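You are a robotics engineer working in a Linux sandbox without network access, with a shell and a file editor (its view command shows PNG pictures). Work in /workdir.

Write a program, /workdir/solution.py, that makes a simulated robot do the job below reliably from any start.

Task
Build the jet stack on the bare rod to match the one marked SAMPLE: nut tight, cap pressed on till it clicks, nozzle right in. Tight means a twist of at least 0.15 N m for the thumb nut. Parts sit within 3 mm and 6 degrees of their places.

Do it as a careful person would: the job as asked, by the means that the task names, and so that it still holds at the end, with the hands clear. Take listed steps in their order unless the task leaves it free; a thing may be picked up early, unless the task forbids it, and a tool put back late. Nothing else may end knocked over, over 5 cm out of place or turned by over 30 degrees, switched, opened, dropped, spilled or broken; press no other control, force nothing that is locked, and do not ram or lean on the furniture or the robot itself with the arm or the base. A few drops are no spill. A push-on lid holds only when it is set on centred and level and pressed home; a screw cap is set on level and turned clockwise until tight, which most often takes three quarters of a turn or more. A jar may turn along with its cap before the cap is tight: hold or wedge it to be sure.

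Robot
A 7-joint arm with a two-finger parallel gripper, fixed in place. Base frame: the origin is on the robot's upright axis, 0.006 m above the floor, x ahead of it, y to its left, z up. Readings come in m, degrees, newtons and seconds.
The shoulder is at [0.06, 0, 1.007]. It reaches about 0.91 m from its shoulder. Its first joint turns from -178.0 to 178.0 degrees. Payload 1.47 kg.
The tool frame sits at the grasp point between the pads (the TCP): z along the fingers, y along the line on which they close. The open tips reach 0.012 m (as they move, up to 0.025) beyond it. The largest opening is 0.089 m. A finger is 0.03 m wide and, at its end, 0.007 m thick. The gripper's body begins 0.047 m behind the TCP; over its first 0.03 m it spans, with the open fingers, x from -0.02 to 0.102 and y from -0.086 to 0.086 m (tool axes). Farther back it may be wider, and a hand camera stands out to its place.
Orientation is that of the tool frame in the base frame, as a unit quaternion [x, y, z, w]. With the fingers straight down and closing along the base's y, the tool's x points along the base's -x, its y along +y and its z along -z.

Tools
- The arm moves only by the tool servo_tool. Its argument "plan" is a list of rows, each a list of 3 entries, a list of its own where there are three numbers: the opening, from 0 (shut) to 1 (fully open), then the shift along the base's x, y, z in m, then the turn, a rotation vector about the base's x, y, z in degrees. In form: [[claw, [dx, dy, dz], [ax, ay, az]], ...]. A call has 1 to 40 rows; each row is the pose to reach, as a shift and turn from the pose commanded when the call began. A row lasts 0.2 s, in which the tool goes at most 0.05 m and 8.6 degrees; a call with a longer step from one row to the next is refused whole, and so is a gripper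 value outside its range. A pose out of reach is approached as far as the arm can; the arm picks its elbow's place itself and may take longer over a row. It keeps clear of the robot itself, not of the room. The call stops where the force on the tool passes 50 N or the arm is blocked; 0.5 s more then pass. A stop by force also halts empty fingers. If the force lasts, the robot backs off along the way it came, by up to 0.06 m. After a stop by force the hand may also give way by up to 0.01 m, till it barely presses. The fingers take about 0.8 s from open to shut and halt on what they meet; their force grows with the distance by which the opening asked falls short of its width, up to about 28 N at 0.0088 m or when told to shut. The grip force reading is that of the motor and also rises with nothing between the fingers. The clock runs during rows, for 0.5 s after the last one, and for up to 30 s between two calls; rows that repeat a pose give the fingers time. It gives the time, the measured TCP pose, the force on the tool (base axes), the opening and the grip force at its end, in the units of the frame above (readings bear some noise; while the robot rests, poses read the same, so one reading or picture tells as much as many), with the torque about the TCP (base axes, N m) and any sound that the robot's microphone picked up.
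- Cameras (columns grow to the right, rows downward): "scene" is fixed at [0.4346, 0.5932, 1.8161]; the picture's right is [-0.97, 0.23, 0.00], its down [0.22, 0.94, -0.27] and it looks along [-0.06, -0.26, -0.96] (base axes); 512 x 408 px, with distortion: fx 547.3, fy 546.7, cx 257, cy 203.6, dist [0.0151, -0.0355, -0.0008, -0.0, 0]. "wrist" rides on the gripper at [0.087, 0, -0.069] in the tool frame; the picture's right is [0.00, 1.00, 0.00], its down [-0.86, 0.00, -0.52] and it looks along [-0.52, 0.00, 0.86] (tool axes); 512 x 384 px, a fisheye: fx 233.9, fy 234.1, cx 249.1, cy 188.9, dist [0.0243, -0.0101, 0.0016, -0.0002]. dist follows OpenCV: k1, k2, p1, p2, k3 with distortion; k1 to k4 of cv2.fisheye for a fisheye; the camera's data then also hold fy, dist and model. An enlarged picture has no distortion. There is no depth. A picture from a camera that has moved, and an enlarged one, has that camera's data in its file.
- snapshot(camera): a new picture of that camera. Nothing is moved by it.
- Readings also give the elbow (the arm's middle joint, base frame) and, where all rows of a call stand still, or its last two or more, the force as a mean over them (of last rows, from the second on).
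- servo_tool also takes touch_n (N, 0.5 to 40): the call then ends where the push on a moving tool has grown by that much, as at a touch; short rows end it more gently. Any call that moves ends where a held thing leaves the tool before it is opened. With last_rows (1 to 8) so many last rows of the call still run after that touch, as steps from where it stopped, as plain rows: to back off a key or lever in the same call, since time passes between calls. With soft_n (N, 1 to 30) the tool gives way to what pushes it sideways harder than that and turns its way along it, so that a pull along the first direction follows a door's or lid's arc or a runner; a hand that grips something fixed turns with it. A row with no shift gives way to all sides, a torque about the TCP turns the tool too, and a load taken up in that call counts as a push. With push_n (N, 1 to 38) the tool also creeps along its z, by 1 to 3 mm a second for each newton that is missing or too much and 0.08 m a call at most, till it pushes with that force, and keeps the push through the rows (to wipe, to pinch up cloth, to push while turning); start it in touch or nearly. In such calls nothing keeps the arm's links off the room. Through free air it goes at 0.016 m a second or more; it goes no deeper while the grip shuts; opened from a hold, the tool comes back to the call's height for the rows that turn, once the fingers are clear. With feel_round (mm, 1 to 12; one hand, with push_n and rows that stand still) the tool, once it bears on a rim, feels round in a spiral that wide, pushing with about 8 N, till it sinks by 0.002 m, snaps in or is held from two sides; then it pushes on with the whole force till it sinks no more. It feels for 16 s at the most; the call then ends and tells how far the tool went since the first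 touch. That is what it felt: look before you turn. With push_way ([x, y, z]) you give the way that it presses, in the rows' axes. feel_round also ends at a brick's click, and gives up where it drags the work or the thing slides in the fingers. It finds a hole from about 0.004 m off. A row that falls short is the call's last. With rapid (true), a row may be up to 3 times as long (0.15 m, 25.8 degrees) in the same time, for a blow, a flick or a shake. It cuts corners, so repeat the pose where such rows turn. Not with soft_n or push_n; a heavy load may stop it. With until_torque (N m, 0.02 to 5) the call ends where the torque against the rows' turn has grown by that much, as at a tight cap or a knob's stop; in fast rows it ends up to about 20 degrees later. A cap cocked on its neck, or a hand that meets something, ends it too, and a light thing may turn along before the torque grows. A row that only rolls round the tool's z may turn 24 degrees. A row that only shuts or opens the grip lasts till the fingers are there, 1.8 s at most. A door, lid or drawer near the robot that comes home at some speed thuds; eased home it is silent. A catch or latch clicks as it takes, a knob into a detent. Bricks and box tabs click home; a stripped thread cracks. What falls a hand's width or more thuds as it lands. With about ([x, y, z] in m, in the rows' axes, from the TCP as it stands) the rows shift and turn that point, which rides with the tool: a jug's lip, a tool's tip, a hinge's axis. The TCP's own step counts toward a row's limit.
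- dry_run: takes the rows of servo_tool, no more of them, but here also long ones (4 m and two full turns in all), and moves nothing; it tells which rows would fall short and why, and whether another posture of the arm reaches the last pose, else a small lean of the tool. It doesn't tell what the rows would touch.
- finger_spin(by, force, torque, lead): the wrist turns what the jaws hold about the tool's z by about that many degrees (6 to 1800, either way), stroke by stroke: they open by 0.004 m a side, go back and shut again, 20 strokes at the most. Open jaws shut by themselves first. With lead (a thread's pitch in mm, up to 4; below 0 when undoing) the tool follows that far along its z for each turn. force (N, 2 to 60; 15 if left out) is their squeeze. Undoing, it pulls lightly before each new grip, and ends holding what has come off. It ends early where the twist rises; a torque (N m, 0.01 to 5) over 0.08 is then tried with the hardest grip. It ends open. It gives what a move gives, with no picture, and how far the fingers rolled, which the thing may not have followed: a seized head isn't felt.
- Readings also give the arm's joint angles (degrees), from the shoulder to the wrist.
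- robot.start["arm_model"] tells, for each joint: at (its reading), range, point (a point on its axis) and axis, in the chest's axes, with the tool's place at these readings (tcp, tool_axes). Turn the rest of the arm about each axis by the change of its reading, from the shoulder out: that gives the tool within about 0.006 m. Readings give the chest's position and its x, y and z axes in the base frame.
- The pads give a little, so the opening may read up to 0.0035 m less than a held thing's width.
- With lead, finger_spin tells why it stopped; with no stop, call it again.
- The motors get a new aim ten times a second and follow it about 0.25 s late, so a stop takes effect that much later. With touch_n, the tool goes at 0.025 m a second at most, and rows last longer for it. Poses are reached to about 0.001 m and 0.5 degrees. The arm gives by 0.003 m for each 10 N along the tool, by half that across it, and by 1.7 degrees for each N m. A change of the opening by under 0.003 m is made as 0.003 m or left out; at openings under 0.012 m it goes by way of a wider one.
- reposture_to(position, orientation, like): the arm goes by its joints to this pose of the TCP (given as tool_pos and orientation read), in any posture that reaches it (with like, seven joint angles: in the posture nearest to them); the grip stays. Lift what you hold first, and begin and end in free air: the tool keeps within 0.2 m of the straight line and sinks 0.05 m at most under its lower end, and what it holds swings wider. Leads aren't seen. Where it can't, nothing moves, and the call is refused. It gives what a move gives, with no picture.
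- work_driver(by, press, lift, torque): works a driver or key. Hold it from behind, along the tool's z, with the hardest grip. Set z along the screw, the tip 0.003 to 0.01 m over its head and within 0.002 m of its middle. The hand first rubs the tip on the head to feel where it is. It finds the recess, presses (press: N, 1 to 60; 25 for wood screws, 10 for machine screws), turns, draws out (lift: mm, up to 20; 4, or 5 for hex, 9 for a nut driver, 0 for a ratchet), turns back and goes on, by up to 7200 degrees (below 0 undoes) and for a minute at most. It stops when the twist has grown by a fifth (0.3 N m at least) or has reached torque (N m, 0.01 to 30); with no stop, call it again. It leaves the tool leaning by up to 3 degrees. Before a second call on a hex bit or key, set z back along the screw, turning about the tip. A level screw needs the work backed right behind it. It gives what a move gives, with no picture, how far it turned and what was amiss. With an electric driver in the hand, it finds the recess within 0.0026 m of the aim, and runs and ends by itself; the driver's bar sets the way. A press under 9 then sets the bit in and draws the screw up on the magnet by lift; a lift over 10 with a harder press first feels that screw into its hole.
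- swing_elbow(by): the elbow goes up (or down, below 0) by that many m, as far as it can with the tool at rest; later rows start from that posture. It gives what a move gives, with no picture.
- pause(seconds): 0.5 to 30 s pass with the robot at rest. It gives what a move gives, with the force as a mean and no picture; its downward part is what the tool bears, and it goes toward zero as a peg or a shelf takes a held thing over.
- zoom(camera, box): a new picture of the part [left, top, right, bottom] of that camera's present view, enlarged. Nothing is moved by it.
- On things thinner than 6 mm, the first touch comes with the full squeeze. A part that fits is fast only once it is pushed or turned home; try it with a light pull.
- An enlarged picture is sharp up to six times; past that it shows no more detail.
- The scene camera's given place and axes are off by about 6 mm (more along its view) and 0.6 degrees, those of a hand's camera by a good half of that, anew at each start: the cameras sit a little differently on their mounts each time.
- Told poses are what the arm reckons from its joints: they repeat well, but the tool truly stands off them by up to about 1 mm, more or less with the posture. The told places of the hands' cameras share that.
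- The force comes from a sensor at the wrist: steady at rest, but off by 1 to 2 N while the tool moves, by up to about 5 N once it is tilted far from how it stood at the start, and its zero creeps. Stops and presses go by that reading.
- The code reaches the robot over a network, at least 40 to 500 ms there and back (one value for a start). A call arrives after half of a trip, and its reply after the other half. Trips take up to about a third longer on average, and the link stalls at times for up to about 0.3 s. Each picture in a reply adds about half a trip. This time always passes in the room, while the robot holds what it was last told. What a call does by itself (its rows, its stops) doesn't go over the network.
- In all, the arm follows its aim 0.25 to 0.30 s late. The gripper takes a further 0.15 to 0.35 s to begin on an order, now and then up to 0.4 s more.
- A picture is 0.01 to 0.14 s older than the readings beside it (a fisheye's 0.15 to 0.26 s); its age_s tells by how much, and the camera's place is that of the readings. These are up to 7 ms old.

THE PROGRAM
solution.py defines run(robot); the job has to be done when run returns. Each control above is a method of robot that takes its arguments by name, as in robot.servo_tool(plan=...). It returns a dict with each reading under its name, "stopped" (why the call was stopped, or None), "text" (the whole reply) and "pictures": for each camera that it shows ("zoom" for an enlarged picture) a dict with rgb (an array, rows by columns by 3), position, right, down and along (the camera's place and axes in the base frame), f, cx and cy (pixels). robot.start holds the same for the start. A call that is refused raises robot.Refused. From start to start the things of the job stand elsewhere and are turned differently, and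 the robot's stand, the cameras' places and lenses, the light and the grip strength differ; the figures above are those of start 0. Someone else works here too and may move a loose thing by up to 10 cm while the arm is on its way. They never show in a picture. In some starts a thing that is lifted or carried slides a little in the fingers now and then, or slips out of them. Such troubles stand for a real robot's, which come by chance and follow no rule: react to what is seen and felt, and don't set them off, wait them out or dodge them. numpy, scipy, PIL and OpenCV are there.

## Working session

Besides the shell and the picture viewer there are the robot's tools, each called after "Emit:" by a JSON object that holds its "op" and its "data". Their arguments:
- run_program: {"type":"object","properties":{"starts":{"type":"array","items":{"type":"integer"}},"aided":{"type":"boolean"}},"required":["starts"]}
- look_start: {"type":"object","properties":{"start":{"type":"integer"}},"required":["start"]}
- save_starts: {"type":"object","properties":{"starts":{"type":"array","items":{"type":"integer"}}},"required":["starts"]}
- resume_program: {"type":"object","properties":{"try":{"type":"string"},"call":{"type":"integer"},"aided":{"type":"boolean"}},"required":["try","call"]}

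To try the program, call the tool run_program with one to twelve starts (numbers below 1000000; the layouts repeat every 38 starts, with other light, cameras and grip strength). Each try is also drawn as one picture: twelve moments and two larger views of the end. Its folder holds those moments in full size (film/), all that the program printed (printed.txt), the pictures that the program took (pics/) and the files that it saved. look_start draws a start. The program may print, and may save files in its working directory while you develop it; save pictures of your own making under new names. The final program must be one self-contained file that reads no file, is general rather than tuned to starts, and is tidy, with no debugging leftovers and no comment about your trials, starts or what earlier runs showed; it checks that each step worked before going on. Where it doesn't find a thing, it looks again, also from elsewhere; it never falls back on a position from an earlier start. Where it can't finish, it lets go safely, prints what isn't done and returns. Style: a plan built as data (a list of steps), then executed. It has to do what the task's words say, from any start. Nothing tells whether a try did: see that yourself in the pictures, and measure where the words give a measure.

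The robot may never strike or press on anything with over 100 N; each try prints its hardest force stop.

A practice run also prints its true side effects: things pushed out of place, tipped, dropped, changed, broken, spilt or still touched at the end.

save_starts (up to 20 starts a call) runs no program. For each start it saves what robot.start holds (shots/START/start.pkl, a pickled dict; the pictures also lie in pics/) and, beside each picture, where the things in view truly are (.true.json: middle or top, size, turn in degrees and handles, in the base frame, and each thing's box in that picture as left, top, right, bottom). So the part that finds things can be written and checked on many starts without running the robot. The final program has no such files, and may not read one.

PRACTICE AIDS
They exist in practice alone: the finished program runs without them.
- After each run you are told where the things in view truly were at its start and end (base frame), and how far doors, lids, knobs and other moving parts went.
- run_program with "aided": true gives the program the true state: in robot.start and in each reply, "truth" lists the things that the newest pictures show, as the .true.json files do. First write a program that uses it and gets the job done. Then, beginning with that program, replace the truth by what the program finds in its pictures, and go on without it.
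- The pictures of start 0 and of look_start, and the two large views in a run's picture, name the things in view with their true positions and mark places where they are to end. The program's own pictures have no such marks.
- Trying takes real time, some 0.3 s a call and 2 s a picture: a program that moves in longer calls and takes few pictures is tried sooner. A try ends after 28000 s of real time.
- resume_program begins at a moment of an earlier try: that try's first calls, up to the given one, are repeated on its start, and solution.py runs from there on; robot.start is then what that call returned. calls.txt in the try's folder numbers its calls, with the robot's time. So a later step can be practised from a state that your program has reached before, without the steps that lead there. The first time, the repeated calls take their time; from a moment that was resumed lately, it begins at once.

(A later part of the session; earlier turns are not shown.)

```bash
cd /workdir && W=150 dev/lg 040_start62 | grep -v "^ ?\|^MARK\|^begin" | sed -n '4,26p'; W=150 dev/lg 040_start62 | grep "^held\|STOP\|push"
```

```text
 #2 {rows: 9, d: [119.9, -161.0, -183.2]} t 738.1 p [569.4 58.9 820.1] F [-0.3 -0.1 -0.5] w 25.9 0.1 
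pick ejector nozzle 0.6666 [1.77 0.53 0.61] lean 90.0
 #5 {rows: 1, d: [1.9, 0.5, 0.0]} t 740.8 p [571.4 59.4 820.2] F [-0.5 -0.5 -0.5] w 25.9 0.1 
 #6 {touch_n: 3.0, rows: 13, d: [0.0, 0.0, -48.8]} t 744.1 p [571.8 59.6 771.3] F [-0.9 0.1 -0.5] w 25.9 0.1 
 #7 {rows: 1, d: [0.0, 0.0, 0.0]} t 745.5 p [571.6 59.6 771. ] F [-0.7 -0.4 -0.6] w 18.5 21.1 
 #8 {rows: 1, d: [0.0, 0.0, 0.0]} t 746.5 p [571.7 59.6 771.2] F [-0.7 0.2 -0.6] w 18.5 20.5 
 #9 {rows: 5, d: [0.0, 0.0, 48.8]} t 748.3 p [571.4 59.8 820.1] F [-0.2 -0.5 -0.9] w 18.5 20.9 
held ejector nozzle 0.6034 shift [-0.74 0.28 -2.65] turn [-3.21 -0.3 0.36] w 18.5
 #12 {rows: 6, d: [-66.8, 81.1, -0.7]} t 752.0 p [504.9 140.9 819.1] F [-0.5 0. -1.3] w 18.5 20.5 
 #13 {touch_n: 3, rows: 9, d: [0.0, 0.0, -40.0]} t 754.6 p [504.9 140.9 778.9] F [-0.1 -0.1 -1. ] w 18.5 21.2 
stand 0.6829 [0.67 0.49 0.22]
held ejector nozzle 0.5071 shift [ 0.13 0.01 -0.1 ] turn [-0.09 -0.07 -0.04] w 18.5
 #17 {rows: 1, d: [0.3, 0.2, 0.3]} t 758.7 p [504.7 141. 779.8] F [-0.4 -0.2 -1. ] w 18.5 20.6 
 #18 {touch_n: 7, rows: 18, d: [-16.6, 24.2, 0.0]} t 763.1 p [490.4 162.6 779.3] F [ 2.1 -4.9 -0.9] w 18.5 20.4 
offer ejector nozzle [0. 0. 0.] [0.31 0. 1.27]
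 #19 {rows: 1, d: [1.9, -2.9, -0.1]} t 764.1 p [490.4 162.6 779.2] F [ 0.5 -1.1 -0.6] w 18.5 20.2 
 #20 {rows: 1, d: [0.0, 0.0, 0.0]} t 765.4 p [490.4 162.6 779.2] F [ 0.2 -0.5 -0.5] w 26.2 0.1 
 #21 {rows: 6, d: [4.7, -6.4, 59.5]} t 767.4 p [495.5 155.6 838.9] F [-0.2 0. -0.9] w 26.2 0.0 
seated ejector nozzle 0.6799 [-1.21 0.26 1.33] 3.8668
STEP push the ejector nozzle right in
 #24 {rows: 3, d: [17.5, -27.8, -24.8]} t 770.9 p [512.5 128.8 814.2] F [-0.3 -0.2 -0.7] w 0.0 20.9 
 #25 {touch_n: 3, rows: 9, d: [0.0, 0.0, -40.0]} t 773.5 p [512.5 128.5 774.3] F [-0.4 -0.2 -0.2] w 0.0 20.7 
 #26 {rows: 1, d: [0.0, 0.0, 0.0]} t 774.5 p [512.5 128.5 774.5] F [-0.4 -0.1 -0.4] w 0.0 20.2 
held ejector nozzle 0.6034 shift [-0.74 0.28 -2.65] turn [-3.21 -0.3 0.36] w 18.5
held ejector nozzle 0.5071 shift [ 0.13 0.01 -0.1 ] turn [-0.09 -0.07 -0.04] w 18.5
STEP push the ejector nozzle right in
 #27 {touch_n: 3.0, rows: 17, d: [-14.7, 21.4, 0.0]} t 778.4 p [501.4 144.4 774.9] F [-0.3 -0.9 -0.7] w 0.0 22.1 STOP stopped in row 15: TOUCH
 #28 {push_n: 8, push_way: [-0.5666083105123338, 0.8239872708108773, 8.209282495707848e-13], rows: 6, d: [0.0, 0.0, 0.0]} t 780.3 p [501.3 144.9 775.4
```

```bash
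cd /workdir && ls && ls src dev && wc -l src/* && cat dev/build.py
```

```text
dev
old
pics
runs
shots
solution.py
src
start0
view
dev:
build.py
c1.py
c2.py
c3.py
c4.py
c5.py
corr0.npy
e1.py
e2.py
e3.py
e4.py
ed.py
end.py
f1.py
f2.py
g1.py
g2.py
g3.py
geo.py
jump.py
k1.py
lay2.pkl
layouts.pkl
lg
lib0.py
m1.py
m2.py
m3.py
margins.py
mc.py
mk_lay.py
mont.py
p1.py
p2.py
pics.py
r1.py
rescan.py
sheet.py
slips.py
tr.py
wrap.py
x1.py
x2.py
x3.py
x4.py
x5.py
x6.py
x_drop.py
x_hair.py
x_noz.py
x_redo.py

src:
00_head.py
10_shape.py
20_parts.py
30_view.py
35_find.py
40_model.py
50_arm.py
60_look.py
65_grasp.py
70_job.py
90_run.py
  104 src/00_head.py
   83 src/10_shape.py
  105 src/20_parts.py
  198 src/30_view.py
  175 src/35_find.py
  235 src/40_model.py
  230 src/50_arm.py
  194 src/60_look.py
  180 src/65_grasp.py
  274 src/70_job.py
   61 src/90_run.py
 1839 total
"""build.py [extra.py | final]"""
import sys,glob,re,ast
src=''.join(open(f).read() for f in sorted(glob.glob('/workdir/src/*.py')))
if sys.argv[1:]==['final']:
    drop=set()
    for n in ast.walk(ast.parse(src)):
        if isinstance(n,ast.Expr) and isinstance(n.value,ast.Call) and getattr(n.value.func,'id','')=='note': drop|=set(range(n.lineno,n.end_lineno+1))
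    src=''.join(l for i,l in enumerate(src.splitlines(True),1) if i not in drop)
    src=re.sub(r'\n{4,}','\n\n\n',src)
else:
    src+='\n_RESUME = None\n'; tail=''
    for f in sys.argv[1:]:
        if ':' in f:
            import pickle,base64
            d,tag,*c=f.split(':'); st=pickle.load(open(f'/workdir/runs/{d}/state.pkl','rb'))[tag]; st.update(step=int(c[0])) if c else 0; st['start']['pictures']['wrist'].pop('rgb',None); print('resume',d,'call',st['call'])
            src+=f'import pickle, base64\n_RESUME = pickle.loads(base64.b64decode({base64.b64encode(pickle.dumps(st))!r}))\n'
        elif f.startswith('n='): tail+=f'del PLAN[{f[2:]}:]\n'
        else: src+='\n\n'+open(f).read()
    src+=open('/workdir/dev/wrap.py').read()+tail
compile(src,'solution.py','exec'); open('/workdir/solution.py','w').write(src); print(len(src.splitlines()),'lines')
```

```bash
cd /workdir && cat src/70_job.py src/90_run.py; cat dev/x_noz.py
```

```text
# ---------------------------------------------------------------- handling the parts

class Handler(Scout):
    """Picks parts up and puts them down."""

    def __init__(self, robot):
        super().__init__(robot)
        self.held = None

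    def begin(self, ways, opening, aim):
        """Goes to where the first of ways begins that the arm can get to."""
        load = self.held.pose(hull(self.held.part)) if self.held else np.empty((0, 3))
        for way in ways[:12]:
            self.arm.opening = opening + (way.hold.width if way.hold else 0)
            if self.arm.travel(self.room, way, load):
                note("begin", aim, way.cost, way.gap, angle(way.poses[1].axis, -Z))
                return way
        raise Trouble(f"the hand cannot {aim}")

    @contextmanager
    def way_back(self):
        """On any trouble, the hand first returns to where it is now."""
        arm, start = self.arm, self.arm.pose
        try:
            yield
        except Trouble:
            while True:
                self.notice_loss()
                with suppress(Slipped):
                    arm.glide(start, 0.04)
                    break
            raise

    def notice_loss(self):
        """Opens the fingers again if they have lost their part."""
        self.arm.rest()
        if self.held and self.arm.width < self.held.width - 6 * MM and not self.arm.is_gripping:
            self.let_go()

    def let_go(self):
        self.hint = flat(self.arm.pose(self.held.pose.p)) + Z * self.room.level
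        self.arm.set_opening(max(self.held.width, self.arm.width) + PLAY)
        self.held = None

    def pick(self, part):
        arm, room = self.arm, self.room
        way = self.begin(plan_grasps(arm, room, part), PLAY, f"get at the {part.name}")
        was = room.loose.pop(part)
        view = self.look(middle(part, was), part.size + 0.018)
        match, pose = fit_resting(view, part, [was], 0.015)
        note("pick", part.name, match, (pose.p - was.p) * 1e3, "lean", angle(was.axis, Z))
        if match < 0.42 or apart(pose.p, was.p) > 5 * MM:
            self.phantoms.append(middle(part, was))
            raise Trouble(f"the {part.name} is not where it was")
        pose.p[2], over = was.p[2], arm.pose.p[2]
        with self.way_back():
            arm.lower(pose @ was.inv @ way.poses[1], slow=4 * MM)
            arm.set_opening((way.hold.width if way.hold.square else min(2 * part.radius, part.height)) - SQUEEZE)
            self.held = way.hold
            self.handled.add(part)
            if part is NOZZLE:
                arm.glide(arm.pose + room.out_of_port(pose.p), 0.02)
            arm.glide(arm.pose + Z * (over - arm.pose.p[2]), 0.06)
        self.check_hold()

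    def check_hold(self):
        """Finds out how the part sits in the fingers now."""
        arm, part = self.arm, self.held.part
        self.notice_loss()
        if not self.held:
            raise Slipped(f"the {part.name} is not in the fingers")
        if not self.held.square:
            return
        view = self.eyes.close(middle(part, arm.pose @ self.held.pose), part.size + 0.012)
        match, pose = fit_held(view, part, view.tool @ self.held.pose)
        pose = view.tool.inv @ pose
        note("held", part.name, match, "shift", (pose.p - self.held.pose.p) * 1e3, "turn", rotvec(pose.R @ self.held.pose.R.T), "w", arm.width * 1e3)
        if match < 0.38:
            raise Trouble(f"the {part.name} does not sit well in the fingers")
        self.held.pose = pose

    def put_down(self):
        arm, part = self.arm, self.held.part
        way = self.begin(plan_landings(arm, self.room, self.held), arm.opening, f"put the {part.name} down")
        with self.way_back():
            arm.feed(way.poses[1] + Z * -2 * MM, Z, slow=8 * MM)
            lowering = swivel(self.held, arm.pose, 36)
            if lowering:
                arm.work("servo_tool", plan=arm.rows(lowering[:1] * 4 + lowering), push_n=6, push_way=[0, 0, -1])
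            self.let_go()
        arm.glide(way.poses[-1], 0.06)

    def fetch(self, part):
        """Gets a part into the fingers in a way that suits its seat, shifting or righting it first if need be."""
        for tries in range(7):
            self.locate(part)
            self.pick(part)
            if suits(self.room, self.held, leeway=2.5 * MM) and (tries > 3 or not self.held.askew):
                return
            self.put_down()
        raise Trouble(f"no good hold was had on the {part.name}")

    def recover(self):
        """After a trouble: frees the hand and forgets where the loose parts were, as they may have moved."""
        self.notice_loss()
        if self.held:
            self.put_down()
        self.mapped = False


class Fitter(Handler):
    """Builds the stack."""
    TIGHT = 0.18        # N m, with a margin over the 0.15 that is asked
    TWIST = 0.22        # N m, at which the tightening ends
    SEARCH = [0 * X, *(turn(Z, a) @ X * MM for a in (0, 180, 60, 240, 120, 300)),
              *(turn(Z, a) @ X * 1.9 * MM for a in range(0, 360, 45))]

    def sight_stand(self):
        """Where the stand is as seen from here, so that the errors of the camera's place cancel."""
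        room, held = self.room, self.held
        view = self.look(room.stand(Z * 0.05), 0.06, without=(STAND,))
        if held:
            view.screen(held.part.shape, view.tool @ held.pose)
        match, stand = refine(view, assembly(room.built), room.stand, loosely(1 * MM, 0.3, 0, 0.5 * MM))
        note("stand", match, (stand.p - room.stand.p) * 1e3)
        return stand if match > 0.35 and np.linalg.norm(stand.p - room.stand.p) < 3 * MM else room.stand

    def bring_to_stand(self):
        """Carries the held part over the rod, or in front of the port."""
        arm, room, part = self.arm, self.room, self.held.part
        seats = [room.stand @ seat for seat in seat_poses(self.held)]
        out = room.stand.R[:, 0] * 0.027 if part is NOZZLE else Z * (ROD_TOP + 0.016 - part.seat)
        ways = [Way(0, [seat + out + Z * 0.04 * (part is NOZZLE), seat + out, seat, seat + seat.axis * -0.06])
                for seat in seats]
        way = self.begin(roomy(arm, room, ways, hand_points(self.held.width + PLAY), (STAND,)), arm.opening,
                         "get to the stand")
        if part is NOZZLE:
            arm.glide(way.poses[1], 0.025, touch_n=3)

    def short_of(self, seat):
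        return (seat.inv @ self.arm.pose @ self.held.pose).p[2]

    def offer(self, seat, aim):
        """Feeds the held part toward its seat, off its middle by aim, until it bears on something.
        Tells how far it is then from where it can get without force."""
        arm, part = self.arm, self.held.part
        past_rod_tip = [ROD_TOP - 0.013 - part.seat] * (part.kind == "skirt")
        for stop in (*past_rod_tip, min(part.proud - 3 * MM, -2 * MM)):
            carried = arm.pose @ self.held.pose
            tool = Pose(seat(aim + Z * stop), swing(carried.axis, seat.axis) @ carried.R) @ self.held.pose.inv
            slow = 0.036 if part in (RING, NUT) else 0.018
            if self.short_of(seat) > stop + MM and arm.feed(tool, seat.axis, slow, touch=7):
                break
        if self.short_of(seat) > part.proud + 2.5 * MM:
            self.check_hold()
        note("offer", part.name, aim * 1e3, (seat.inv @ arm.read_pose() @ self.held.pose).p * 1e3)
        return self.short_of(seat) - part.proud

    def work_home(self, seat):
        """Feeds the held part to its seat, feeling for the way on wherever it catches."""
        aim = 0 * X
        left = self.offer(seat, aim)
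        while left > 2.5 * MM:
            for shift in self.SEARCH:
                self.arm.glide(self.arm.pose + seat.axis * 2.5 * MM, 0.02)
                now = self.offer(seat, aim + shift)
                if now < max(left - 3 * MM, 2.5 * MM):
                    aim, left = aim + shift, now
                    break
            else:
                raise Trouble(f"the {self.held.part.name} catches on its way")

    def check_seat(self, part, proud, within):
        """Makes sure by eye that a part sits straight, and no farther out than it should."""
        seat = self.room.stand @ seat_of(part)
        view = self.look(middle(part, seat), part.size + 0.02, without=(part,))
        match, pose = fit_seated(view, part, seat, (0, 6 * MM))
        note("seated", part.name, match, seat.inv(pose.p) * 1e3, angle(pose.axis, seat.axis))
        if match < 0.4 or not is_seated(pose, seat, proud + within):
            pose = self.find_on_stand(part)
            if not pose or not is_seated(pose, seat, proud + within):
                raise Trouble(f"the {part.name} is not on its seat")

    def put_on(self, part):
        """Brings a part to its seat, unless it is there already."""
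        arm, room = self.arm, self.room
        room.built = PARTS[:PARTS.index(part)]
        self.locate(part)
        if is_seated(room.loose[part], room.stand @ seat_of(part), part.proud + 2 * MM):
            del room.loose[part]
        else:
            self.fetch(part)
            self.bring_to_stand()
            arm.heard.clear()
            with self.way_back():
                seat = self.sight_stand() @ seat_of(part)
                self.check_hold()
                if not suits(room, self.held, leeway=3.5 * MM):
                    raise Trouble(f"the {part.name} has shifted in the fingers")
                self.work_home(seat)
                arm.ease_off(seat.axis)
                self.let_go()
            arm.glide(arm.pose + arm.pose.axis * -0.06, 0.06)
            self.check_seat(part, part.proud, 2 * MM)
        room.built.append(part)

    def hover(self, height, opening, aim):
        """Brings the upright hand over the rod. Gives the pose that has the fingertips at height."""
        reach = Z * (height + finger_reach(opening))
        tools = [Pose(self.room.stand(reach), hand_axes(yaw, 0)) for yaw in range(0, 360, 15)]
        ways = [Way(0, [tool + Z * 0.04, tool]) for tool in tools]
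        way = self.begin(roomy(self.arm, self.room, ways, hand_points(opening), (STAND,)), opening, aim)
        return Pose(self.sight_stand()(reach), way.poses[1].R)

    def tighten_nut(self):
        arm = self.arm
        nut = self.find_on_stand(NUT)
        if not nut:
            raise Trouble("the thumb nut is not seen on the rod")
        tool = self.hover(nut.p[2] - self.room.level + 5 * MM, 2 * NUT.radius + PLAY, "get at the thumb nut")
        with self.way_back():
            arm.lower(tool, slow=0.01)
            for _ in range(5):
                stopped = arm.work("finger_spin", by=1800, force=15, torque=self.TWIST, lead=1.0) or ""
                arm.opening = arm.width
                if stopped:
                    break
        arm.glide(arm.pose + Z * 0.06, 0.06)
        self.check_seat(NUT, 0, 1.5 * MM)
        twists = [self.TWIST] * ("torque asked for" in stopped) + re.findall(r"([\d.]+) N m", stopped)
        if not any(float(twist) >= self.TIGHT for twist in twists):
            raise Trouble(f"the thumb nut has not taken the full twist ({stopped})")

    def press(self, tool, out, is_home):
        """Presses with the shut fingers against the direction out, harder and harder till is_home()."""
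        arm = self.arm
        if not arm.feed(tool + out * -6 * MM, out, slow=0.018):
            raise Trouble("there is nothing to press")
        for force in (8, 16, 24, 32, 38, 38):
            stopped = arm.work("servo_tool", plan=arm.rows([arm.pose] * 6), push_n=force, push_way=(-out).tolist())
            note("press", force, (arm.pose.p - tool.p) @ out * 1e3)
            if stopped or is_home():
                break
        home, unsprung = is_home(), arm.pose + out * (0.015 + force * 0.8 * MM)
        arm.work("servo_tool", plan=arm.rows(arm.line(unsprung, 0.02)))
        return home

    def press_cap(self):
        tool = self.hover(CAP.seat + CAP.height, 0, "get over the cold cap")
        with self.way_back():
            if not self.press(tool, Z, lambda: self.arm.heard):
                raise Trouble("the cold cap has not clicked")
        self.arm.glide(tool + Z * 0.045, 0.06)
        self.check_seat(CAP, 0, 2 * MM)

    def press_nozzle(self):
        arm, room = self.arm, self.room
        out = room.stand.R[:, 0]
        tail = (room.stand @ seat_of(NOZZLE))(Z * NOZZLE.height)
        tool = Pose(tail + out * PAD + Z * (finger_reach(0) - 11 * MM), hand_axes(heading(-out), 0))
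        ways = [Way(0, [tool + (out * 0.02 + Z * 0.04), tool + out * 0.02, tool])]
        way = self.begin(roomy(arm, room, ways, hand_points(0), (STAND,)), 0, "get behind the ejector nozzle")
        with self.way_back():
            if arm.glide(way.poses[1], 0.025, touch_n=3):
                arm.fail("the hand met something")
            if not self.press(tool, out, lambda: (arm.pose.p - tool.p) @ out < 1.2 * MM):
                raise Trouble("the ejector nozzle does not go right in")
        arm.glide(way.poses[0], 0.06)
        self.check_seat(NOZZLE, 0, 2 * MM)

    def stand_clear(self):
        self.look_at(self.room.stand(Z * 0.09), heading(self.room.back) + 45, 15, 45, 0.33)


# ---------------------------------------------------------------- the plan

@dataclass
class Step:
    aim: str
    action: Callable
    arguments: tuple = ()
    attempts: int = 3
    builds_on: "Step" = None    # gone over again before another attempt, as a trouble may have undone it


def placing(part):
    return Step(f"put the {part.name} in its place", Fitter.put_on, (part,), attempts=12)


PLAN = [
    Step("find the bare stand and the sample", Fitter.find_stands),
    Step("measure the stand", Fitter.measure_stands),
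    *map(placing, STACK),
    placing(NUT),
    Step("tighten the thumb nut", Fitter.tighten_nut, builds_on=placing(NUT)),
    placing(CAP),
    Step("press the cold cap on till it clicks", Fitter.press_cap, builds_on=placing(CAP)),
    placing(NOZZLE),
    Step("push the ejector nozzle right in", Fitter.press_nozzle, builds_on=placing(NOZZLE)),
    Step("take the hand clear", Fitter.stand_clear),
]


def carry_out(fitter, step):
    """Tells whether the step worked within its attempts."""
    for attempt in range(step.attempts):
        if attempt and step.builds_on and not carry_out(fitter, step.builds_on):
            break
        try:
            note(mark(fitter, step))
            step.action(fitter, *step.arguments)
            return True
        except Trouble as trouble:
            print(f"Could not {step.aim}: {trouble}")
            if isinstance(trouble, Lost):
                break
        for _ in range(3):
            with suppress(Trouble):
                fitter.recover()
                break
    return False


def run(robot):
    fitter = Fitter(robot)
    for number, step in enumerate(PLAN):
        if not carry_out(fitter, step):
            print("Not done: " + "; ".join(left.aim for left in PLAN[number:]))
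            if fitter.room:
                with suppress(Trouble):
                    fitter.stand_clear()
            return
    print("The stack is built: nut tight, cap clicked on, nozzle right in.")
# dev: resume at the nozzle with another run's state
def _fresh(f, part):
    f.arm.pose, f.arm.opening = f.arm.read_pose(), f.arm.width
    f.room.loose = {p: v for p, v in f.room.loose.items() if p is NOZZLE}
    f.put_on(part)
PLAN[15].action = _fresh
```

```bash
cd /workdir && cat dev/wrap.py; cat src/50_arm.py src/60_look.py; grep -n MARK runs/035_start68/log.txt | tail -5
```

```text
# ---- development wrapper
import pickle as _pickle, time as _time, traceback as _tb
np.set_printoptions(precision=2, suppress=True, linewidth=200)
_LOG = []
_STATE = {}
def note(*a):
    if not a or (len(a) == 1 and isinstance(a[0], str) and not a[0]): return
    _LOG.append(' '.join(str(round(float(x), 4) if isinstance(x, (float, np.floating)) else x) for x in a))
_print = print
def print(*a):
    note('PRINT', *a); _print(*a)
class _Tap:
    def __init__(s, r):
        s._r = r; s.start = r.start; s.Refused = r.Refused; s.rec = [('start', {}, s._strip(r.start))]; s.truth = r.start.get('truth')
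    def _strip(s, d):
        d = dict(d); d['pictures'] = {k: {a: b for a, b in v.items() if a != 'rgb'} for k, v in (d.get('pictures') or {}).items()}; return d
    def __getattr__(s, name):
        f = getattr(s._r, name)
        def g(**k):
            try: r = f(**k)
            except s.Refused as e:
                s.rec.append((name, k, str(e))); note(f'#{len(s.rec)-1}', name, 'REFUSED', e); raise
            s.rec.append((name, k, s._strip(r)))
            o = {a: b for a, b in k.items() if a not in ('plan', 'camera', 'like', 'position', 'orientation')}
            if 'plan' in k: o['rows'] = len(k['plan']); o['d'] = (np.array(k['plan'][-1][1]) * 1e3).round(1).tolist()
            if name in ('zoom', 'snapshot', 'dry_run'): note(f'  #{len(s.rec)-1}', name, o)
            else: note(f'  #{len(s.rec)-1}', name, o, 't', r['t'], 'p', (np.array(r['tool_pos']) * 1e3).round(1), 'F', np.array(r['wrist_force']), 'M', np.array(r['moment']), 'w', round(r['width'] * 1e3, 1), r['finger_force'], 'J', np.round(r['joint angles']).astype(int), {a: b for a, b in r.items() if a not in _KNOWN and not a.startswith('stopped') and a != 'mean force'} or '', ('STOP ' + r['stopped'].split('; the commanded')[0].replace('the force on the tool changed by as much as was asked','TOUCH')[:200]) if r['stopped'] else '')
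            return r
        return g
_KNOWN = ('stopped', 'text', 't', 'tool_pos', 'orientation', 'wrist_force', 'moment', 'width', 'finger_force', 'joint angles', 'elbow', 'chest position', 'chest axes', 'pictures', 'arm_model', 'truth', "joints allow a turn about the tool's z of")
def mark(f, tag):
    r = f.room; P = lambda p: p and (p.p, p.R)
    if not r: return ''
    call = len(f.arm.robot.rec) - 1 + (_RESUME['call'] if _RESUME else 0); step = None
    if not isinstance(tag, str): step = PLAN.index(tag) + _OFFSET[0]; note('STEP', tag.aim); tag = str(call)
    _STATE[tag] = dict(call=call, step=step, stand=P(r.stand), sample=P(r.sample), front=r.front, wall=r.wall, loose={p.name: P(v) for p, v in r.loose.items()}, built=[p.name for p in r.built],
        corr=P(f.eyes.correction), mount=P(f.eyes.mount), held=f.held and (f.held.part.name, P(f.held.pose), f.held.width), opening=f.arm.opening, pose=P(f.arm.pose), start=f.arm.robot.rec[0][2] if not _RESUME else _RESUME['start'],
        mapped=f.mapped, handled=[p.name for p in f.handled], hint=f.hint, heard=list(f.arm.heard))
    note('MARK', tag, call); return ''
_OFFSET = [0]
def restore(robot):
    d = _RESUME; N = {p.name: p for p in PARTS}; P = lambda p: p and Pose(*p)
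    robot.start = dict(d['start'], **{k: v for k, v in robot.start.items() if k not in ('pictures', 'arm_model')}); robot.start['pictures']['wrist']['rgb'] = np.zeros((384, 512, 3))
    f = _Fitter(robot); del robot.start['pictures']['wrist']['rgb']; f.room = r = Room(f.arm.chain, P(d['stand']), P(d['sample']), d['front'], d['wall'])
    f.arm.call('pause', seconds=0.5)
    r.loose = {N[k]: P(v) for k, v in d['loose'].items()}; r.built = [N[k] for k in d['built']]
    f.eyes.correction, f.eyes.mount, f.eyes.count = P(d['corr']), P(d['mount']), 30
    f.held, f.arm.opening, f.arm.pose = d['held'] and Hold(N[d['held'][0]], P(d['held'][1]), d['held'][2], 0, True, 0), d['opening'], P(d['pose'])
    f.mapped, f.handled, f.hint, f.arm.heard = d.get('mapped', True), {N[k] for k in d.get('handled', ())}, d.get('hint'), d.get('heard', [])
    f.matches = {p: .7 for p in PARTS}
    note("calib", r.stand.p * 1e3, heading(r.stand.R[:, 0]), f.eyes.correction.p * 1e3, rotvec(f.eyes.correction.R), 0); note("room ", r.front, r.wall)
    return f
_Fitter = Fitter
if _RESUME and _RESUME.get('step') is not None:
    Fitter = restore; _OFFSET[0] = _RESUME['step']; del PLAN[:_RESUME['step']]
_run = run
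def run(robot):
    tap = _Tap(robot); t0 = _time.process_time()
    try: _run(tap)
    except Exception: print(_tb.format_exc()[-500:])
    finally:
        note('cpu', _time.process_time() - t0)
        open('log.txt', 'w').write('\n'.join(_LOG) + '\n'); _pickle.dump(tap.rec, open('rec.pkl', 'wb')); _pickle.dump(_STATE, open('state.pkl', 'wb'))

# ---------------------------------------------------------------- moving

@dataclass
class Way:
    """Tool poses to be passed in straight lines, one choice among many."""
    cost: float
    poses: list
    hold: object = None
    gap: float = np.inf
    postures: np.ndarray = None

    def is_like(self, other):
        twist = self.poses[0].twist_to(other.poses[0])
        return np.linalg.norm(twist[:3]) < 0.03 and np.linalg.norm(twist[3:]) < 0.5


def cheapest(choices):
    return sorted((choice for choice in choices if np.isfinite(choice.cost)), key=lambda choice: choice.cost)


class Arm:
    """Moves the tool and keeps track of its pose, which the readings give only roughly."""

    def __init__(self, robot):
        self.robot, self.reading = robot, robot.start
        self.chain = Chain(robot.start)
        self.pose = self.read_pose()
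        self.opening = robot.start["width"]
        self.rested, self.heard = True, []
        self.way, self.blocked_ways = None, []

    @property
    def joints(self):
        return np.array(self.reading["joint angles"])

    @property
    def width(self):
        return self.reading["width"]

    @property
    def is_gripping(self):
        return self.reading["finger_force"] > 5

    def read_pose(self):
        return Pose(self.reading["tool_pos"], Rotation.from_quat(self.reading["orientation"]).as_matrix())

    def call(self, control, **arguments):
        self.rested = control == "pause"
        try:
            self.reading = getattr(self.robot, control)(**arguments)
        except self.robot.Refused as refusal:
            raise Trouble(f"{control} was refused: {refusal}") from None
        self.heard += [sound for sound in ("snap", "click") if sound in str(self.reading.get("heard"))]
        return self.reading["stopped"]

    def rest(self):
        if not self.rested:
            self.call("pause", seconds=0.5)

    def fail(self, reason):
        """Gives a move up, once the arm has come to rest."""
        self.rest()
        self.pose = self.read_pose()
        if "left the tool" in reason:
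            raise Slipped("it slipped out of the fingers")
        if self.way:
            self.blocked_ways.append(self.way)
        raise Trouble(reason.split(";")[0])

    def rows(self, poses):
        claw = float(np.clip(self.opening / FULL_OPENING, 0, 1))
        return [[claw, (pose.p - self.pose.p).tolist(), rotvec(pose.R @ self.pose.R.T).tolist()] for pose in poses]

    def line(self, target, speed, start=None):
        """Poses, one a row, on the straight way to target."""
        start = start or self.pose
        twist = start.twist_to(target)
        count = int(max(np.linalg.norm(twist[:3]) / (0.2 * speed), np.linalg.norm(twist[3:]) / 0.14)) + 1
        return [start.nudged(twist * (row + 1) / count) for row in range(count)]

    def follow(self, poses, **options):
        """Runs through poses. Tells whether a touch ended the move early."""
        while poses:
            turned = [np.linalg.norm(rotvec(pose.R @ self.pose.R.T)) > 160 for pose in poses[:40]]
            count = turned.index(True) if any(turned) else len(turned)
            start, goal = self.pose, poses[count - 1]
            stopped = self.call("servo_tool", plan=self.rows(poses[:count]), **options)
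            poses, self.pose = poses[count:], self.read_pose()
            if stopped and "as much as was asked" in stopped:
                way = unit(goal.p - start.p)
                self.pose = Pose(start.p + way * (way @ (self.pose.p - start.p)), goal.R)
                return True
            if stopped or "leant on" in self.reading["text"]:
                self.fail(stopped or "the arm met something")
            if np.linalg.norm(self.pose.p - goal.p) > 6 * MM or np.linalg.norm(rotvec(self.pose.R @ goal.R.T)) > 3:
                self.fail("the arm fell short")
            self.pose = goal
        return False

    def glide(self, target, speed=0.1, **options):
        return self.follow(self.line(target, speed), **options)

    def feed(self, target, out, slow, touch=3.0):
        """Lines up with target and goes to it against the direction out, the last stretch slowly.
        Tells whether a touch ended that early."""
        distance = (self.pose.p - target.p) @ out
        self.glide(target + out * distance, 0.05)
        near = target + out * min(slow, distance)
        return self.follow(self.line(near, 0.025) + self.line(target, 0.006, near), touch_n=touch)

    def lower(self, target, slow):
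        """Brings the open fingers down round a part. If they touch just short of target, they stay a little higher."""
        if self.feed(target, Z, slow):
            if self.pose.p[2] - target.p[2] > 1.5 * MM:
                self.fail("the hand met something")
            self.glide(self.pose + Z * 0.7 * MM)

    def ease_off(self, out):
        """Stops pressing on what the tool bears on."""
        self.glide(Pose(self.read_pose().p + out * 0.3 * MM, self.pose.R), 0.02)

    def work(self, control, **arguments):
        """Runs a control that leaves the tool at a pose of its own finding. Tells why it stopped, if it did."""
        stopped = self.call(control, **arguments)
        self.pose = self.read_pose()
        return stopped

    def set_opening(self, opening):
        self.opening = min(opening, FULL_OPENING)
        self.call("servo_tool", plan=self.rows([self.pose]))

    def reposture(self, joints):
        """Goes by the joints, which brings back an elbow that has wandered off. Tells whether it could."""
        pose = self.chain.poses(joints)[0]
        try:
            stopped = self.call("reposture_to", position=pose.p.tolist(), like=joints.tolist(),
                                orientation=Rotation.from_matrix(pose.R).as_quat().tolist())
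        except Trouble:
            return False
        self.pose = self.read_pose()
        if stopped:
            self.fail(stopped)
        return True

    def ranked(self, ways):
        """The ways that the arm can follow, with its postures filled in, the best first."""
        joints, postures, strains = None, [], []
        for poses in zip(*(way.poses for way in ways)):
            joints, strain = self.chain.solve(poses, joints)
            postures.append(joints)
            strains.append(strain)
        for way, joints, strain in zip(ways, zip(*postures), zip(*strains)):
            way.postures = np.array(joints)
            way.cost += max(strain) + np.linalg.norm(joints[0] - self.joints) / 1000
            way.cost += 5 * sum(map(way.is_like, self.blocked_ways))
        return cheapest(ways)

    def sweep(self, a, b, step=0.04):
        """Postures on the way from joints a to joints b, the hand moving by step at most."""
        p, R = self.chain.forward(np.linspace(a, b, 13))[:2]
        turns = Rotation.from_matrix(R[1:] @ R[:-1].transpose(0, 2, 1)).magnitude()
        count = 12 * max(np.linalg.norm(np.diff(p, axis=0), axis=1).max() / step, turns.max() / 0.13)
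        return np.linspace(a, b, int(max(count, np.abs(b - a).max() / 10)) + 2)[1:]

    def route(self, room, goal, skin):
        """The postures through which the arm gets to the joints goal without touching anything."""
        posts = room.posts()
        nodes = [self.joints, goal]
        ends = self.chain.poses(nodes)
        for joints, end, other_end in zip(nodes[:2], ends, ends[::-1]):
            inward, across = unit(flat(self.chain.shoulder - end.p)), unit(flat(other_end.p - end.p))
            shifts = 0 * X, -0.06 * room.back, -0.14 * room.back, 0.1 * inward, 0.2 * inward, 0.08 * across
            detours = [end + (Z * max(room.level + height - end.p[2], 0.02) + shift)
                       for height in (0.14, 0.29) for shift in shifts]
            found, strain = self.chain.solve(detours, joints)
            nodes += list(found[np.isfinite(strain)])
            hubs = [Pose(room.stand((x, -0.06, 0.29)), hand_axes(heading(room.back) + 180, 0)) for x in (-0.2, 0, 0.2)]
            found, strain = self.chain.solve(hubs)
            nodes += [np.r_[hub[:6], joints[6]] for hub in found[np.isfinite(strain)]]
        end_gaps = [room.travel_gap(end(skin), posts) for end in ends]

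        def is_clear(a, b):
            postures = self.sweep(a, b, 0.015)
            for pose in self.chain.poses(postures):
                need = min(0.02, *(gap - 0.4 * abs(gap) + 0.15 * np.linalg.norm(pose.p - end.p)
                                   for gap, end in zip(end_gaps, ends)))
                if room.travel_gap(pose(skin), posts) < need:
                    return False
            return room.arm_gaps(postures, posts).min() > 0.01

        nodes = np.array(nodes)
        places = self.chain.forward(nodes)[0]
        costs = (0.1 + np.linalg.norm(places[:, None] - places, axis=2)
                 + np.linalg.norm(nodes[:, None] - nodes, axis=2) / 400)
        cleared = set()
        while True:
            previous = dijkstra(costs, indices=1, return_predecessors=True)[1]
            if previous[0] < 0:
                return None
            path = [0]
            while path[-1] != 1:
                path.append(previous[path[-1]])
            for a, b in zip(path, path[1:]):
                if (a, b) not in cleared and not is_clear(nodes[a], nodes[b]):
                    costs[a, b] = costs[b, a] = 0
                    break
                cleared.add((a, b))
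            else:
                return nodes[path]

    def travel(self, room, way, load=np.empty((0, 3))):
        """Goes round everything to where way begins, feeling its way where it is tight. Tells whether it could."""
        target, skin = way.poses[0], np.vstack([hand_points(max(self.width, self.opening)), load])
        path = self.route(room, way.postures[0], skin)
        if path is None:
            return False
        self.way = way
        if abs(self.joints[2]) > 30 and self.reposture(path[1]):
            path[0] = path[1]
        poses = [self.pose]
        for pose in self.chain.poses(np.vstack([self.sweep(a, b) for a, b in zip(path, path[1:])]))[:-1] + [target]:
            poses += self.line(pose, 0.24, poses[-1])
        posts = room.posts()
        tight = [room.hand_gap(pose(skin), posts) < 0.01 for pose in poses + [target]]
        for careful, rows in groupby(enumerate(poses[1:] + [target]), lambda row: any(tight[row[0]:row[0] + 2])):
            if self.follow([pose for _, pose in rows], **({"touch_n": 8} if careful else {})):
                self.fail("the hand met something on its way")
        return True



# ---------------------------------------------------------------- looking

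class Eyes:
    """Takes pictures with the hand camera."""

    def __init__(self, arm):
        self.arm = arm
        self.lens = View(arm.reading["pictures"]["wrist"])
        self.mount, self.count = arm.pose.inv @ self.lens.told, 1
        self.correction = Pose()

    def take(self, name, control, **arguments):
        self.arm.rest()
        reply = getattr(self.arm.robot, control)(camera="wrist", **arguments)
        view, width = View(reply["pictures"][name], self.correction), self.arm.width
        self.count += 1
        self.mount = self.mount.nudged(self.mount.twist_to(self.arm.read_pose().inv @ view.told) / self.count)
        view.tool = view.told @ self.mount.inv
        note("   track", self.arm.pose.twist_to(view.tool) * (1e3, 1e3, 1e3, 57.3, 57.3, 57.3))
        self.arm.pose = view.tool
        margin = 0 if self.arm.is_gripping else 3 * MM
        view.screens.append(lambda points: behind_hand(view.tool, width, view.pose.p, points, margin))
        return view

    def wide(self):
        return self.take("wrist", "snapshot")

    def close(self, point, radius):
        """An enlarged picture of all that lies within radius of point."""
        camera = self.arm.pose @ self.mount @ self.correction
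        disc = swing(Z, point - camera.p)[:, :2].T * radius
        pixels = self.lens.project(point + np.vstack([disc, -disc]), camera)
        half = int(np.clip(np.linalg.norm(pixels - pixels.mean(0), axis=1).max(), 42, self.lens.size.min() / 2))
        centre = np.clip(pixels.mean(0), half, self.lens.size - half).astype(int)
        return self.take("zoom", "zoom", box=np.r_[centre - half, centre + half].tolist())

    def viewpoint(self, point, yaw, tilt, elevation, distance):
        """The tool pose from which the camera looks toward yaw and down on point."""
        axes = hand_axes(yaw, tilt)
        return Pose(point - turn(Z, yaw) @ turn(Y, elevation) @ X * distance - axes @ self.mount.p, axes)


class Scout:
    """Finds out where everything is."""
    USUAL_BENCH_HEIGHT = 0.75

    def __init__(self, robot):
        self.arm = Arm(robot)
        self.eyes = Eyes(self.arm)
        self.room, self.mapped = None, False
        self.handled = set()    # the parts that may no longer rest as they were laid out
        self.hint = None        # where the last of them was left
        self.phantoms = []      # places where a part was on the map but not found from near by
        self.matches = {}       # how well each part on the map matched its picture

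    def look_at(self, point, yaw, tilt, elevation, distance, yaw_cost=1.0):
        """Brings the camera to about that viewpoint."""
        room, skin = self.room, hand_points(self.arm.opening)
        ways = [Way(abs(aside) / 60 * yaw_cost + lower / 20,
                    [self.eyes.viewpoint(point, yaw + aside, tilt + lower / 2, elevation - lower, distance)])
                for aside in range(-180, 180, 15) for lower in (0, 15, 30) if elevation - lower > 10]
        posts = room.posts()
        for way in self.arm.ranked(ways):
            if (room.hand_gap(way.poses[0](skin), posts) > 0.025 and room.arm_gaps(way.postures, posts).min() > 0.02
                    and self.arm.travel(room, way)):
                return
        raise Trouble("the camera cannot get there")

    def find_stands(self):
        """Maps the stands and the wall from high up, turning the hand if they are not in view."""
        for by in (0, 30, -60, 90, -120):
            try:
                if by:
                    self.arm.glide(Pose(self.arm.pose.p, turn(Z, by) @ self.arm.pose.R))
                view = self.eyes.wide()
                stand, sample = spot_stands(view, self.USUAL_BENCH_HEIGHT)
                facing_robot = Pose(stand, turn(Z, heading(stand) - 90))
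                stand = fit_stand(self.eyes.close(stand + Z * 0.08, 0.14), STAND, facing_robot, 0.04,
                                  range(-60, 61, 4), np.arange(-50, 51, 5) * MM)
                sample = view.lift(view.project(sample), stand.p)
                sample = fit_stand(self.eyes.close(sample + Z * 0.08, 0.14), assembly(PARTS), Pose(sample, stand.R),
                                   0.05, (0,), (0,))
                stand = upright(stand)
                sample = upright(Pose(view.lift(view.project(sample.p), stand.p), sample.R))
                self.room = Room(self.arm.chain, stand, sample, *bench_edges([view], stand))
                return
            except Trouble as trouble:
                print(f"Looking again: {trouble}")
        raise Trouble("the stands were not found")

    def measure_stands(self):
        """Sights the bare stand from several sides, which also tells how the camera sits on its mount."""
        room, sightings = self.room, []
        centre = room.stand(Z * 0.085)
        sides = (-80, 30, 25), (-70, 0, 70), (-30, 15, 40), (30, 0, 55), (70, 0, 70), (80, 30, 25)
        for aside, tilt, elevation in sides:
            try:
                self.look_at(centre, heading(room.back) + aside, tilt, elevation, 0.27)
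                view = self.eyes.close(centre, 0.115)
                sightings.append((view, fit_stand(view, STAND, room.stand, 0.025, (0,), np.arange(-20, 21, 2) * MM)))
            except Trouble as trouble:
                print(f"One sighting is left out: {trouble}")
        if len(sightings) < 4:
            raise Trouble("the stand was not seen from enough sides")
        stand, correction, unexplained = calibrate(sightings, STAND)
        note("calib", stand.p * 1e3, heading(stand.R[:, 0]), correction.p * 1e3, rotvec(correction.R), unexplained)
        if unexplained > 1.5:
            raise Trouble("the sightings of the stand disagree")
        self.eyes.correction = correction
        room.stand, room.sample = stand, stand @ room.stand.inv @ room.sample
        note("room", (room.stand.inv @ room.sample).p * 1e3, rotvec((room.stand.inv @ room.sample).R), room.front, room.wall)

    def look(self, point, radius, without=()):
        """An enlarged picture that knows what the things on the map hide, except for those in without."""
        room, view = self.room, self.eyes.close(point, radius)
        posts = room.posts((STAND, *without))
        view.screens.append(lambda points: behind_posts(posts, view.pose.p, points, 0))
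        if STAND not in without:
            view.screen(assembly([part for part in room.built if part not in without]), room.stand)
        return view

    def recognise(self, view, place):
        """What is at place, as (match, pose, part). The less likely a guess is, the better it has to match."""
        loose = [part for part in PARTS if part not in self.room.built]
        fallen = [part for part in loose if part in self.handled]
        guesses = [(0.0, [(part, lean) for part in loose for lean in part.leans[:None if part in fallen else 1]]),
                   (0.06, [(part, lean) for part in fallen for lean in range(8, 180, 11)]),
                   (0.08, [(part, lean) for part in loose if fallen and part not in fallen for lean in part.leans[1:]])]
        best = (0.0, None, None)
        for doubt, choices in guesses:
            match, pose, part = identify(view, place, choices)
            best = max(best, (match - doubt, pose, part), key=lambda fit: fit[0])
            if best[0] > 0.7:
                break
        return best

    def scan(self, spot, reach):
        """Puts the parts round spot on the map."""
        room = self.room
        for place in blobs(self.eyes.wide(), room, spot, reach):
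            if room.gap_to_posts(place[None] + Z * 0.011, room.posts()) < 4 * MM:
                continue
            view = self.look(place + Z * 0.012, 0.055)
            match, pose, part = self.recognise(view, place)
            match -= 0.04 * sum(apart(place, phantom) < 0.03 for phantom in self.phantoms)
            note("scan", room.stand.inv(place) * 1e3, part and part.name, match, pose and angle(pose.axis, Z))
            if match > 0.55 and (part not in room.loose or match > self.matches[part] - 0.05):
                room.add(part, room.settle(part, pose, view.pose.p))
                self.matches[part] = match

    def survey(self, wanted, aside=0):
        """Looks over the bench, from more and more places, till the wanted parts are on the map.
        The camera faces the wall, or so many degrees aside."""
        room = self.room
        spots = [(x, -0.02, 0) for x in (0, 0.3, -0.3)]
        spots += [(x, y, 0) for y in (0.11, -0.13) for x in (-0.09, 0.09, -0.26, 0.27, -0.44, 0.45)]
        for spot in [self.hint] * (self.hint is not None) + list(room.stand(spots)):
            if all(part in room.loose for part in wanted):
                return
            try:
                self.look_at(spot, heading(room.back) + aside, 0, 72, 0.39, yaw_cost=1 if aside else 0.3)
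                self.scan(spot, 0.27)
            except Trouble as trouble:
                print(f"One view of the bench is left out: {trouble}")

    def find_on_stand(self, part):
        """A part's pose if it is on the rod or in the port."""
        seat = self.room.stand @ seat_of(part)
        for aside in (20, 60) if part is NOZZLE else (40, -40):
            self.look_at(middle(part, seat), heading(self.room.back) + aside, 15, 45, 0.24)
            view = self.look(middle(part, seat) + seat.axis * 0.01, part.size + 0.03, without=(part,))
            match, pose = fit_seated(view, part, seat, np.arange(0, 31, 6) * MM)
            note("on stand", part.name, match, seat.inv(pose.p) * 1e3, angle(pose.axis, seat.axis))
            if match > 0.5:
                return pose
        return None

    def locate(self, part):
        """Makes sure that a part is on the map, and all the others too if the map is out of date."""
        room = self.room
        if not self.mapped:
            room.loose.clear()
        if part in self.handled and part not in room.loose and apart(self.hint, room.stand.p) < 0.1:
            pose = self.find_on_stand(part)
            if pose:
                room.loose[part], self.matches[part] = pose, 0.55
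        self.survey([other for other in PARTS if other is part or not (self.mapped or other in room.built)])
        self.mapped = True
        for aside in (70, -70):
            self.survey([part], aside)
        if part not in room.loose:
            raise Lost(f"the {part.name} is not to be seen")
579:MARK 301 301
643:MARK 337 337
667:MARK 350 350
703:MARK 371 371
723:MARK 383 383
```

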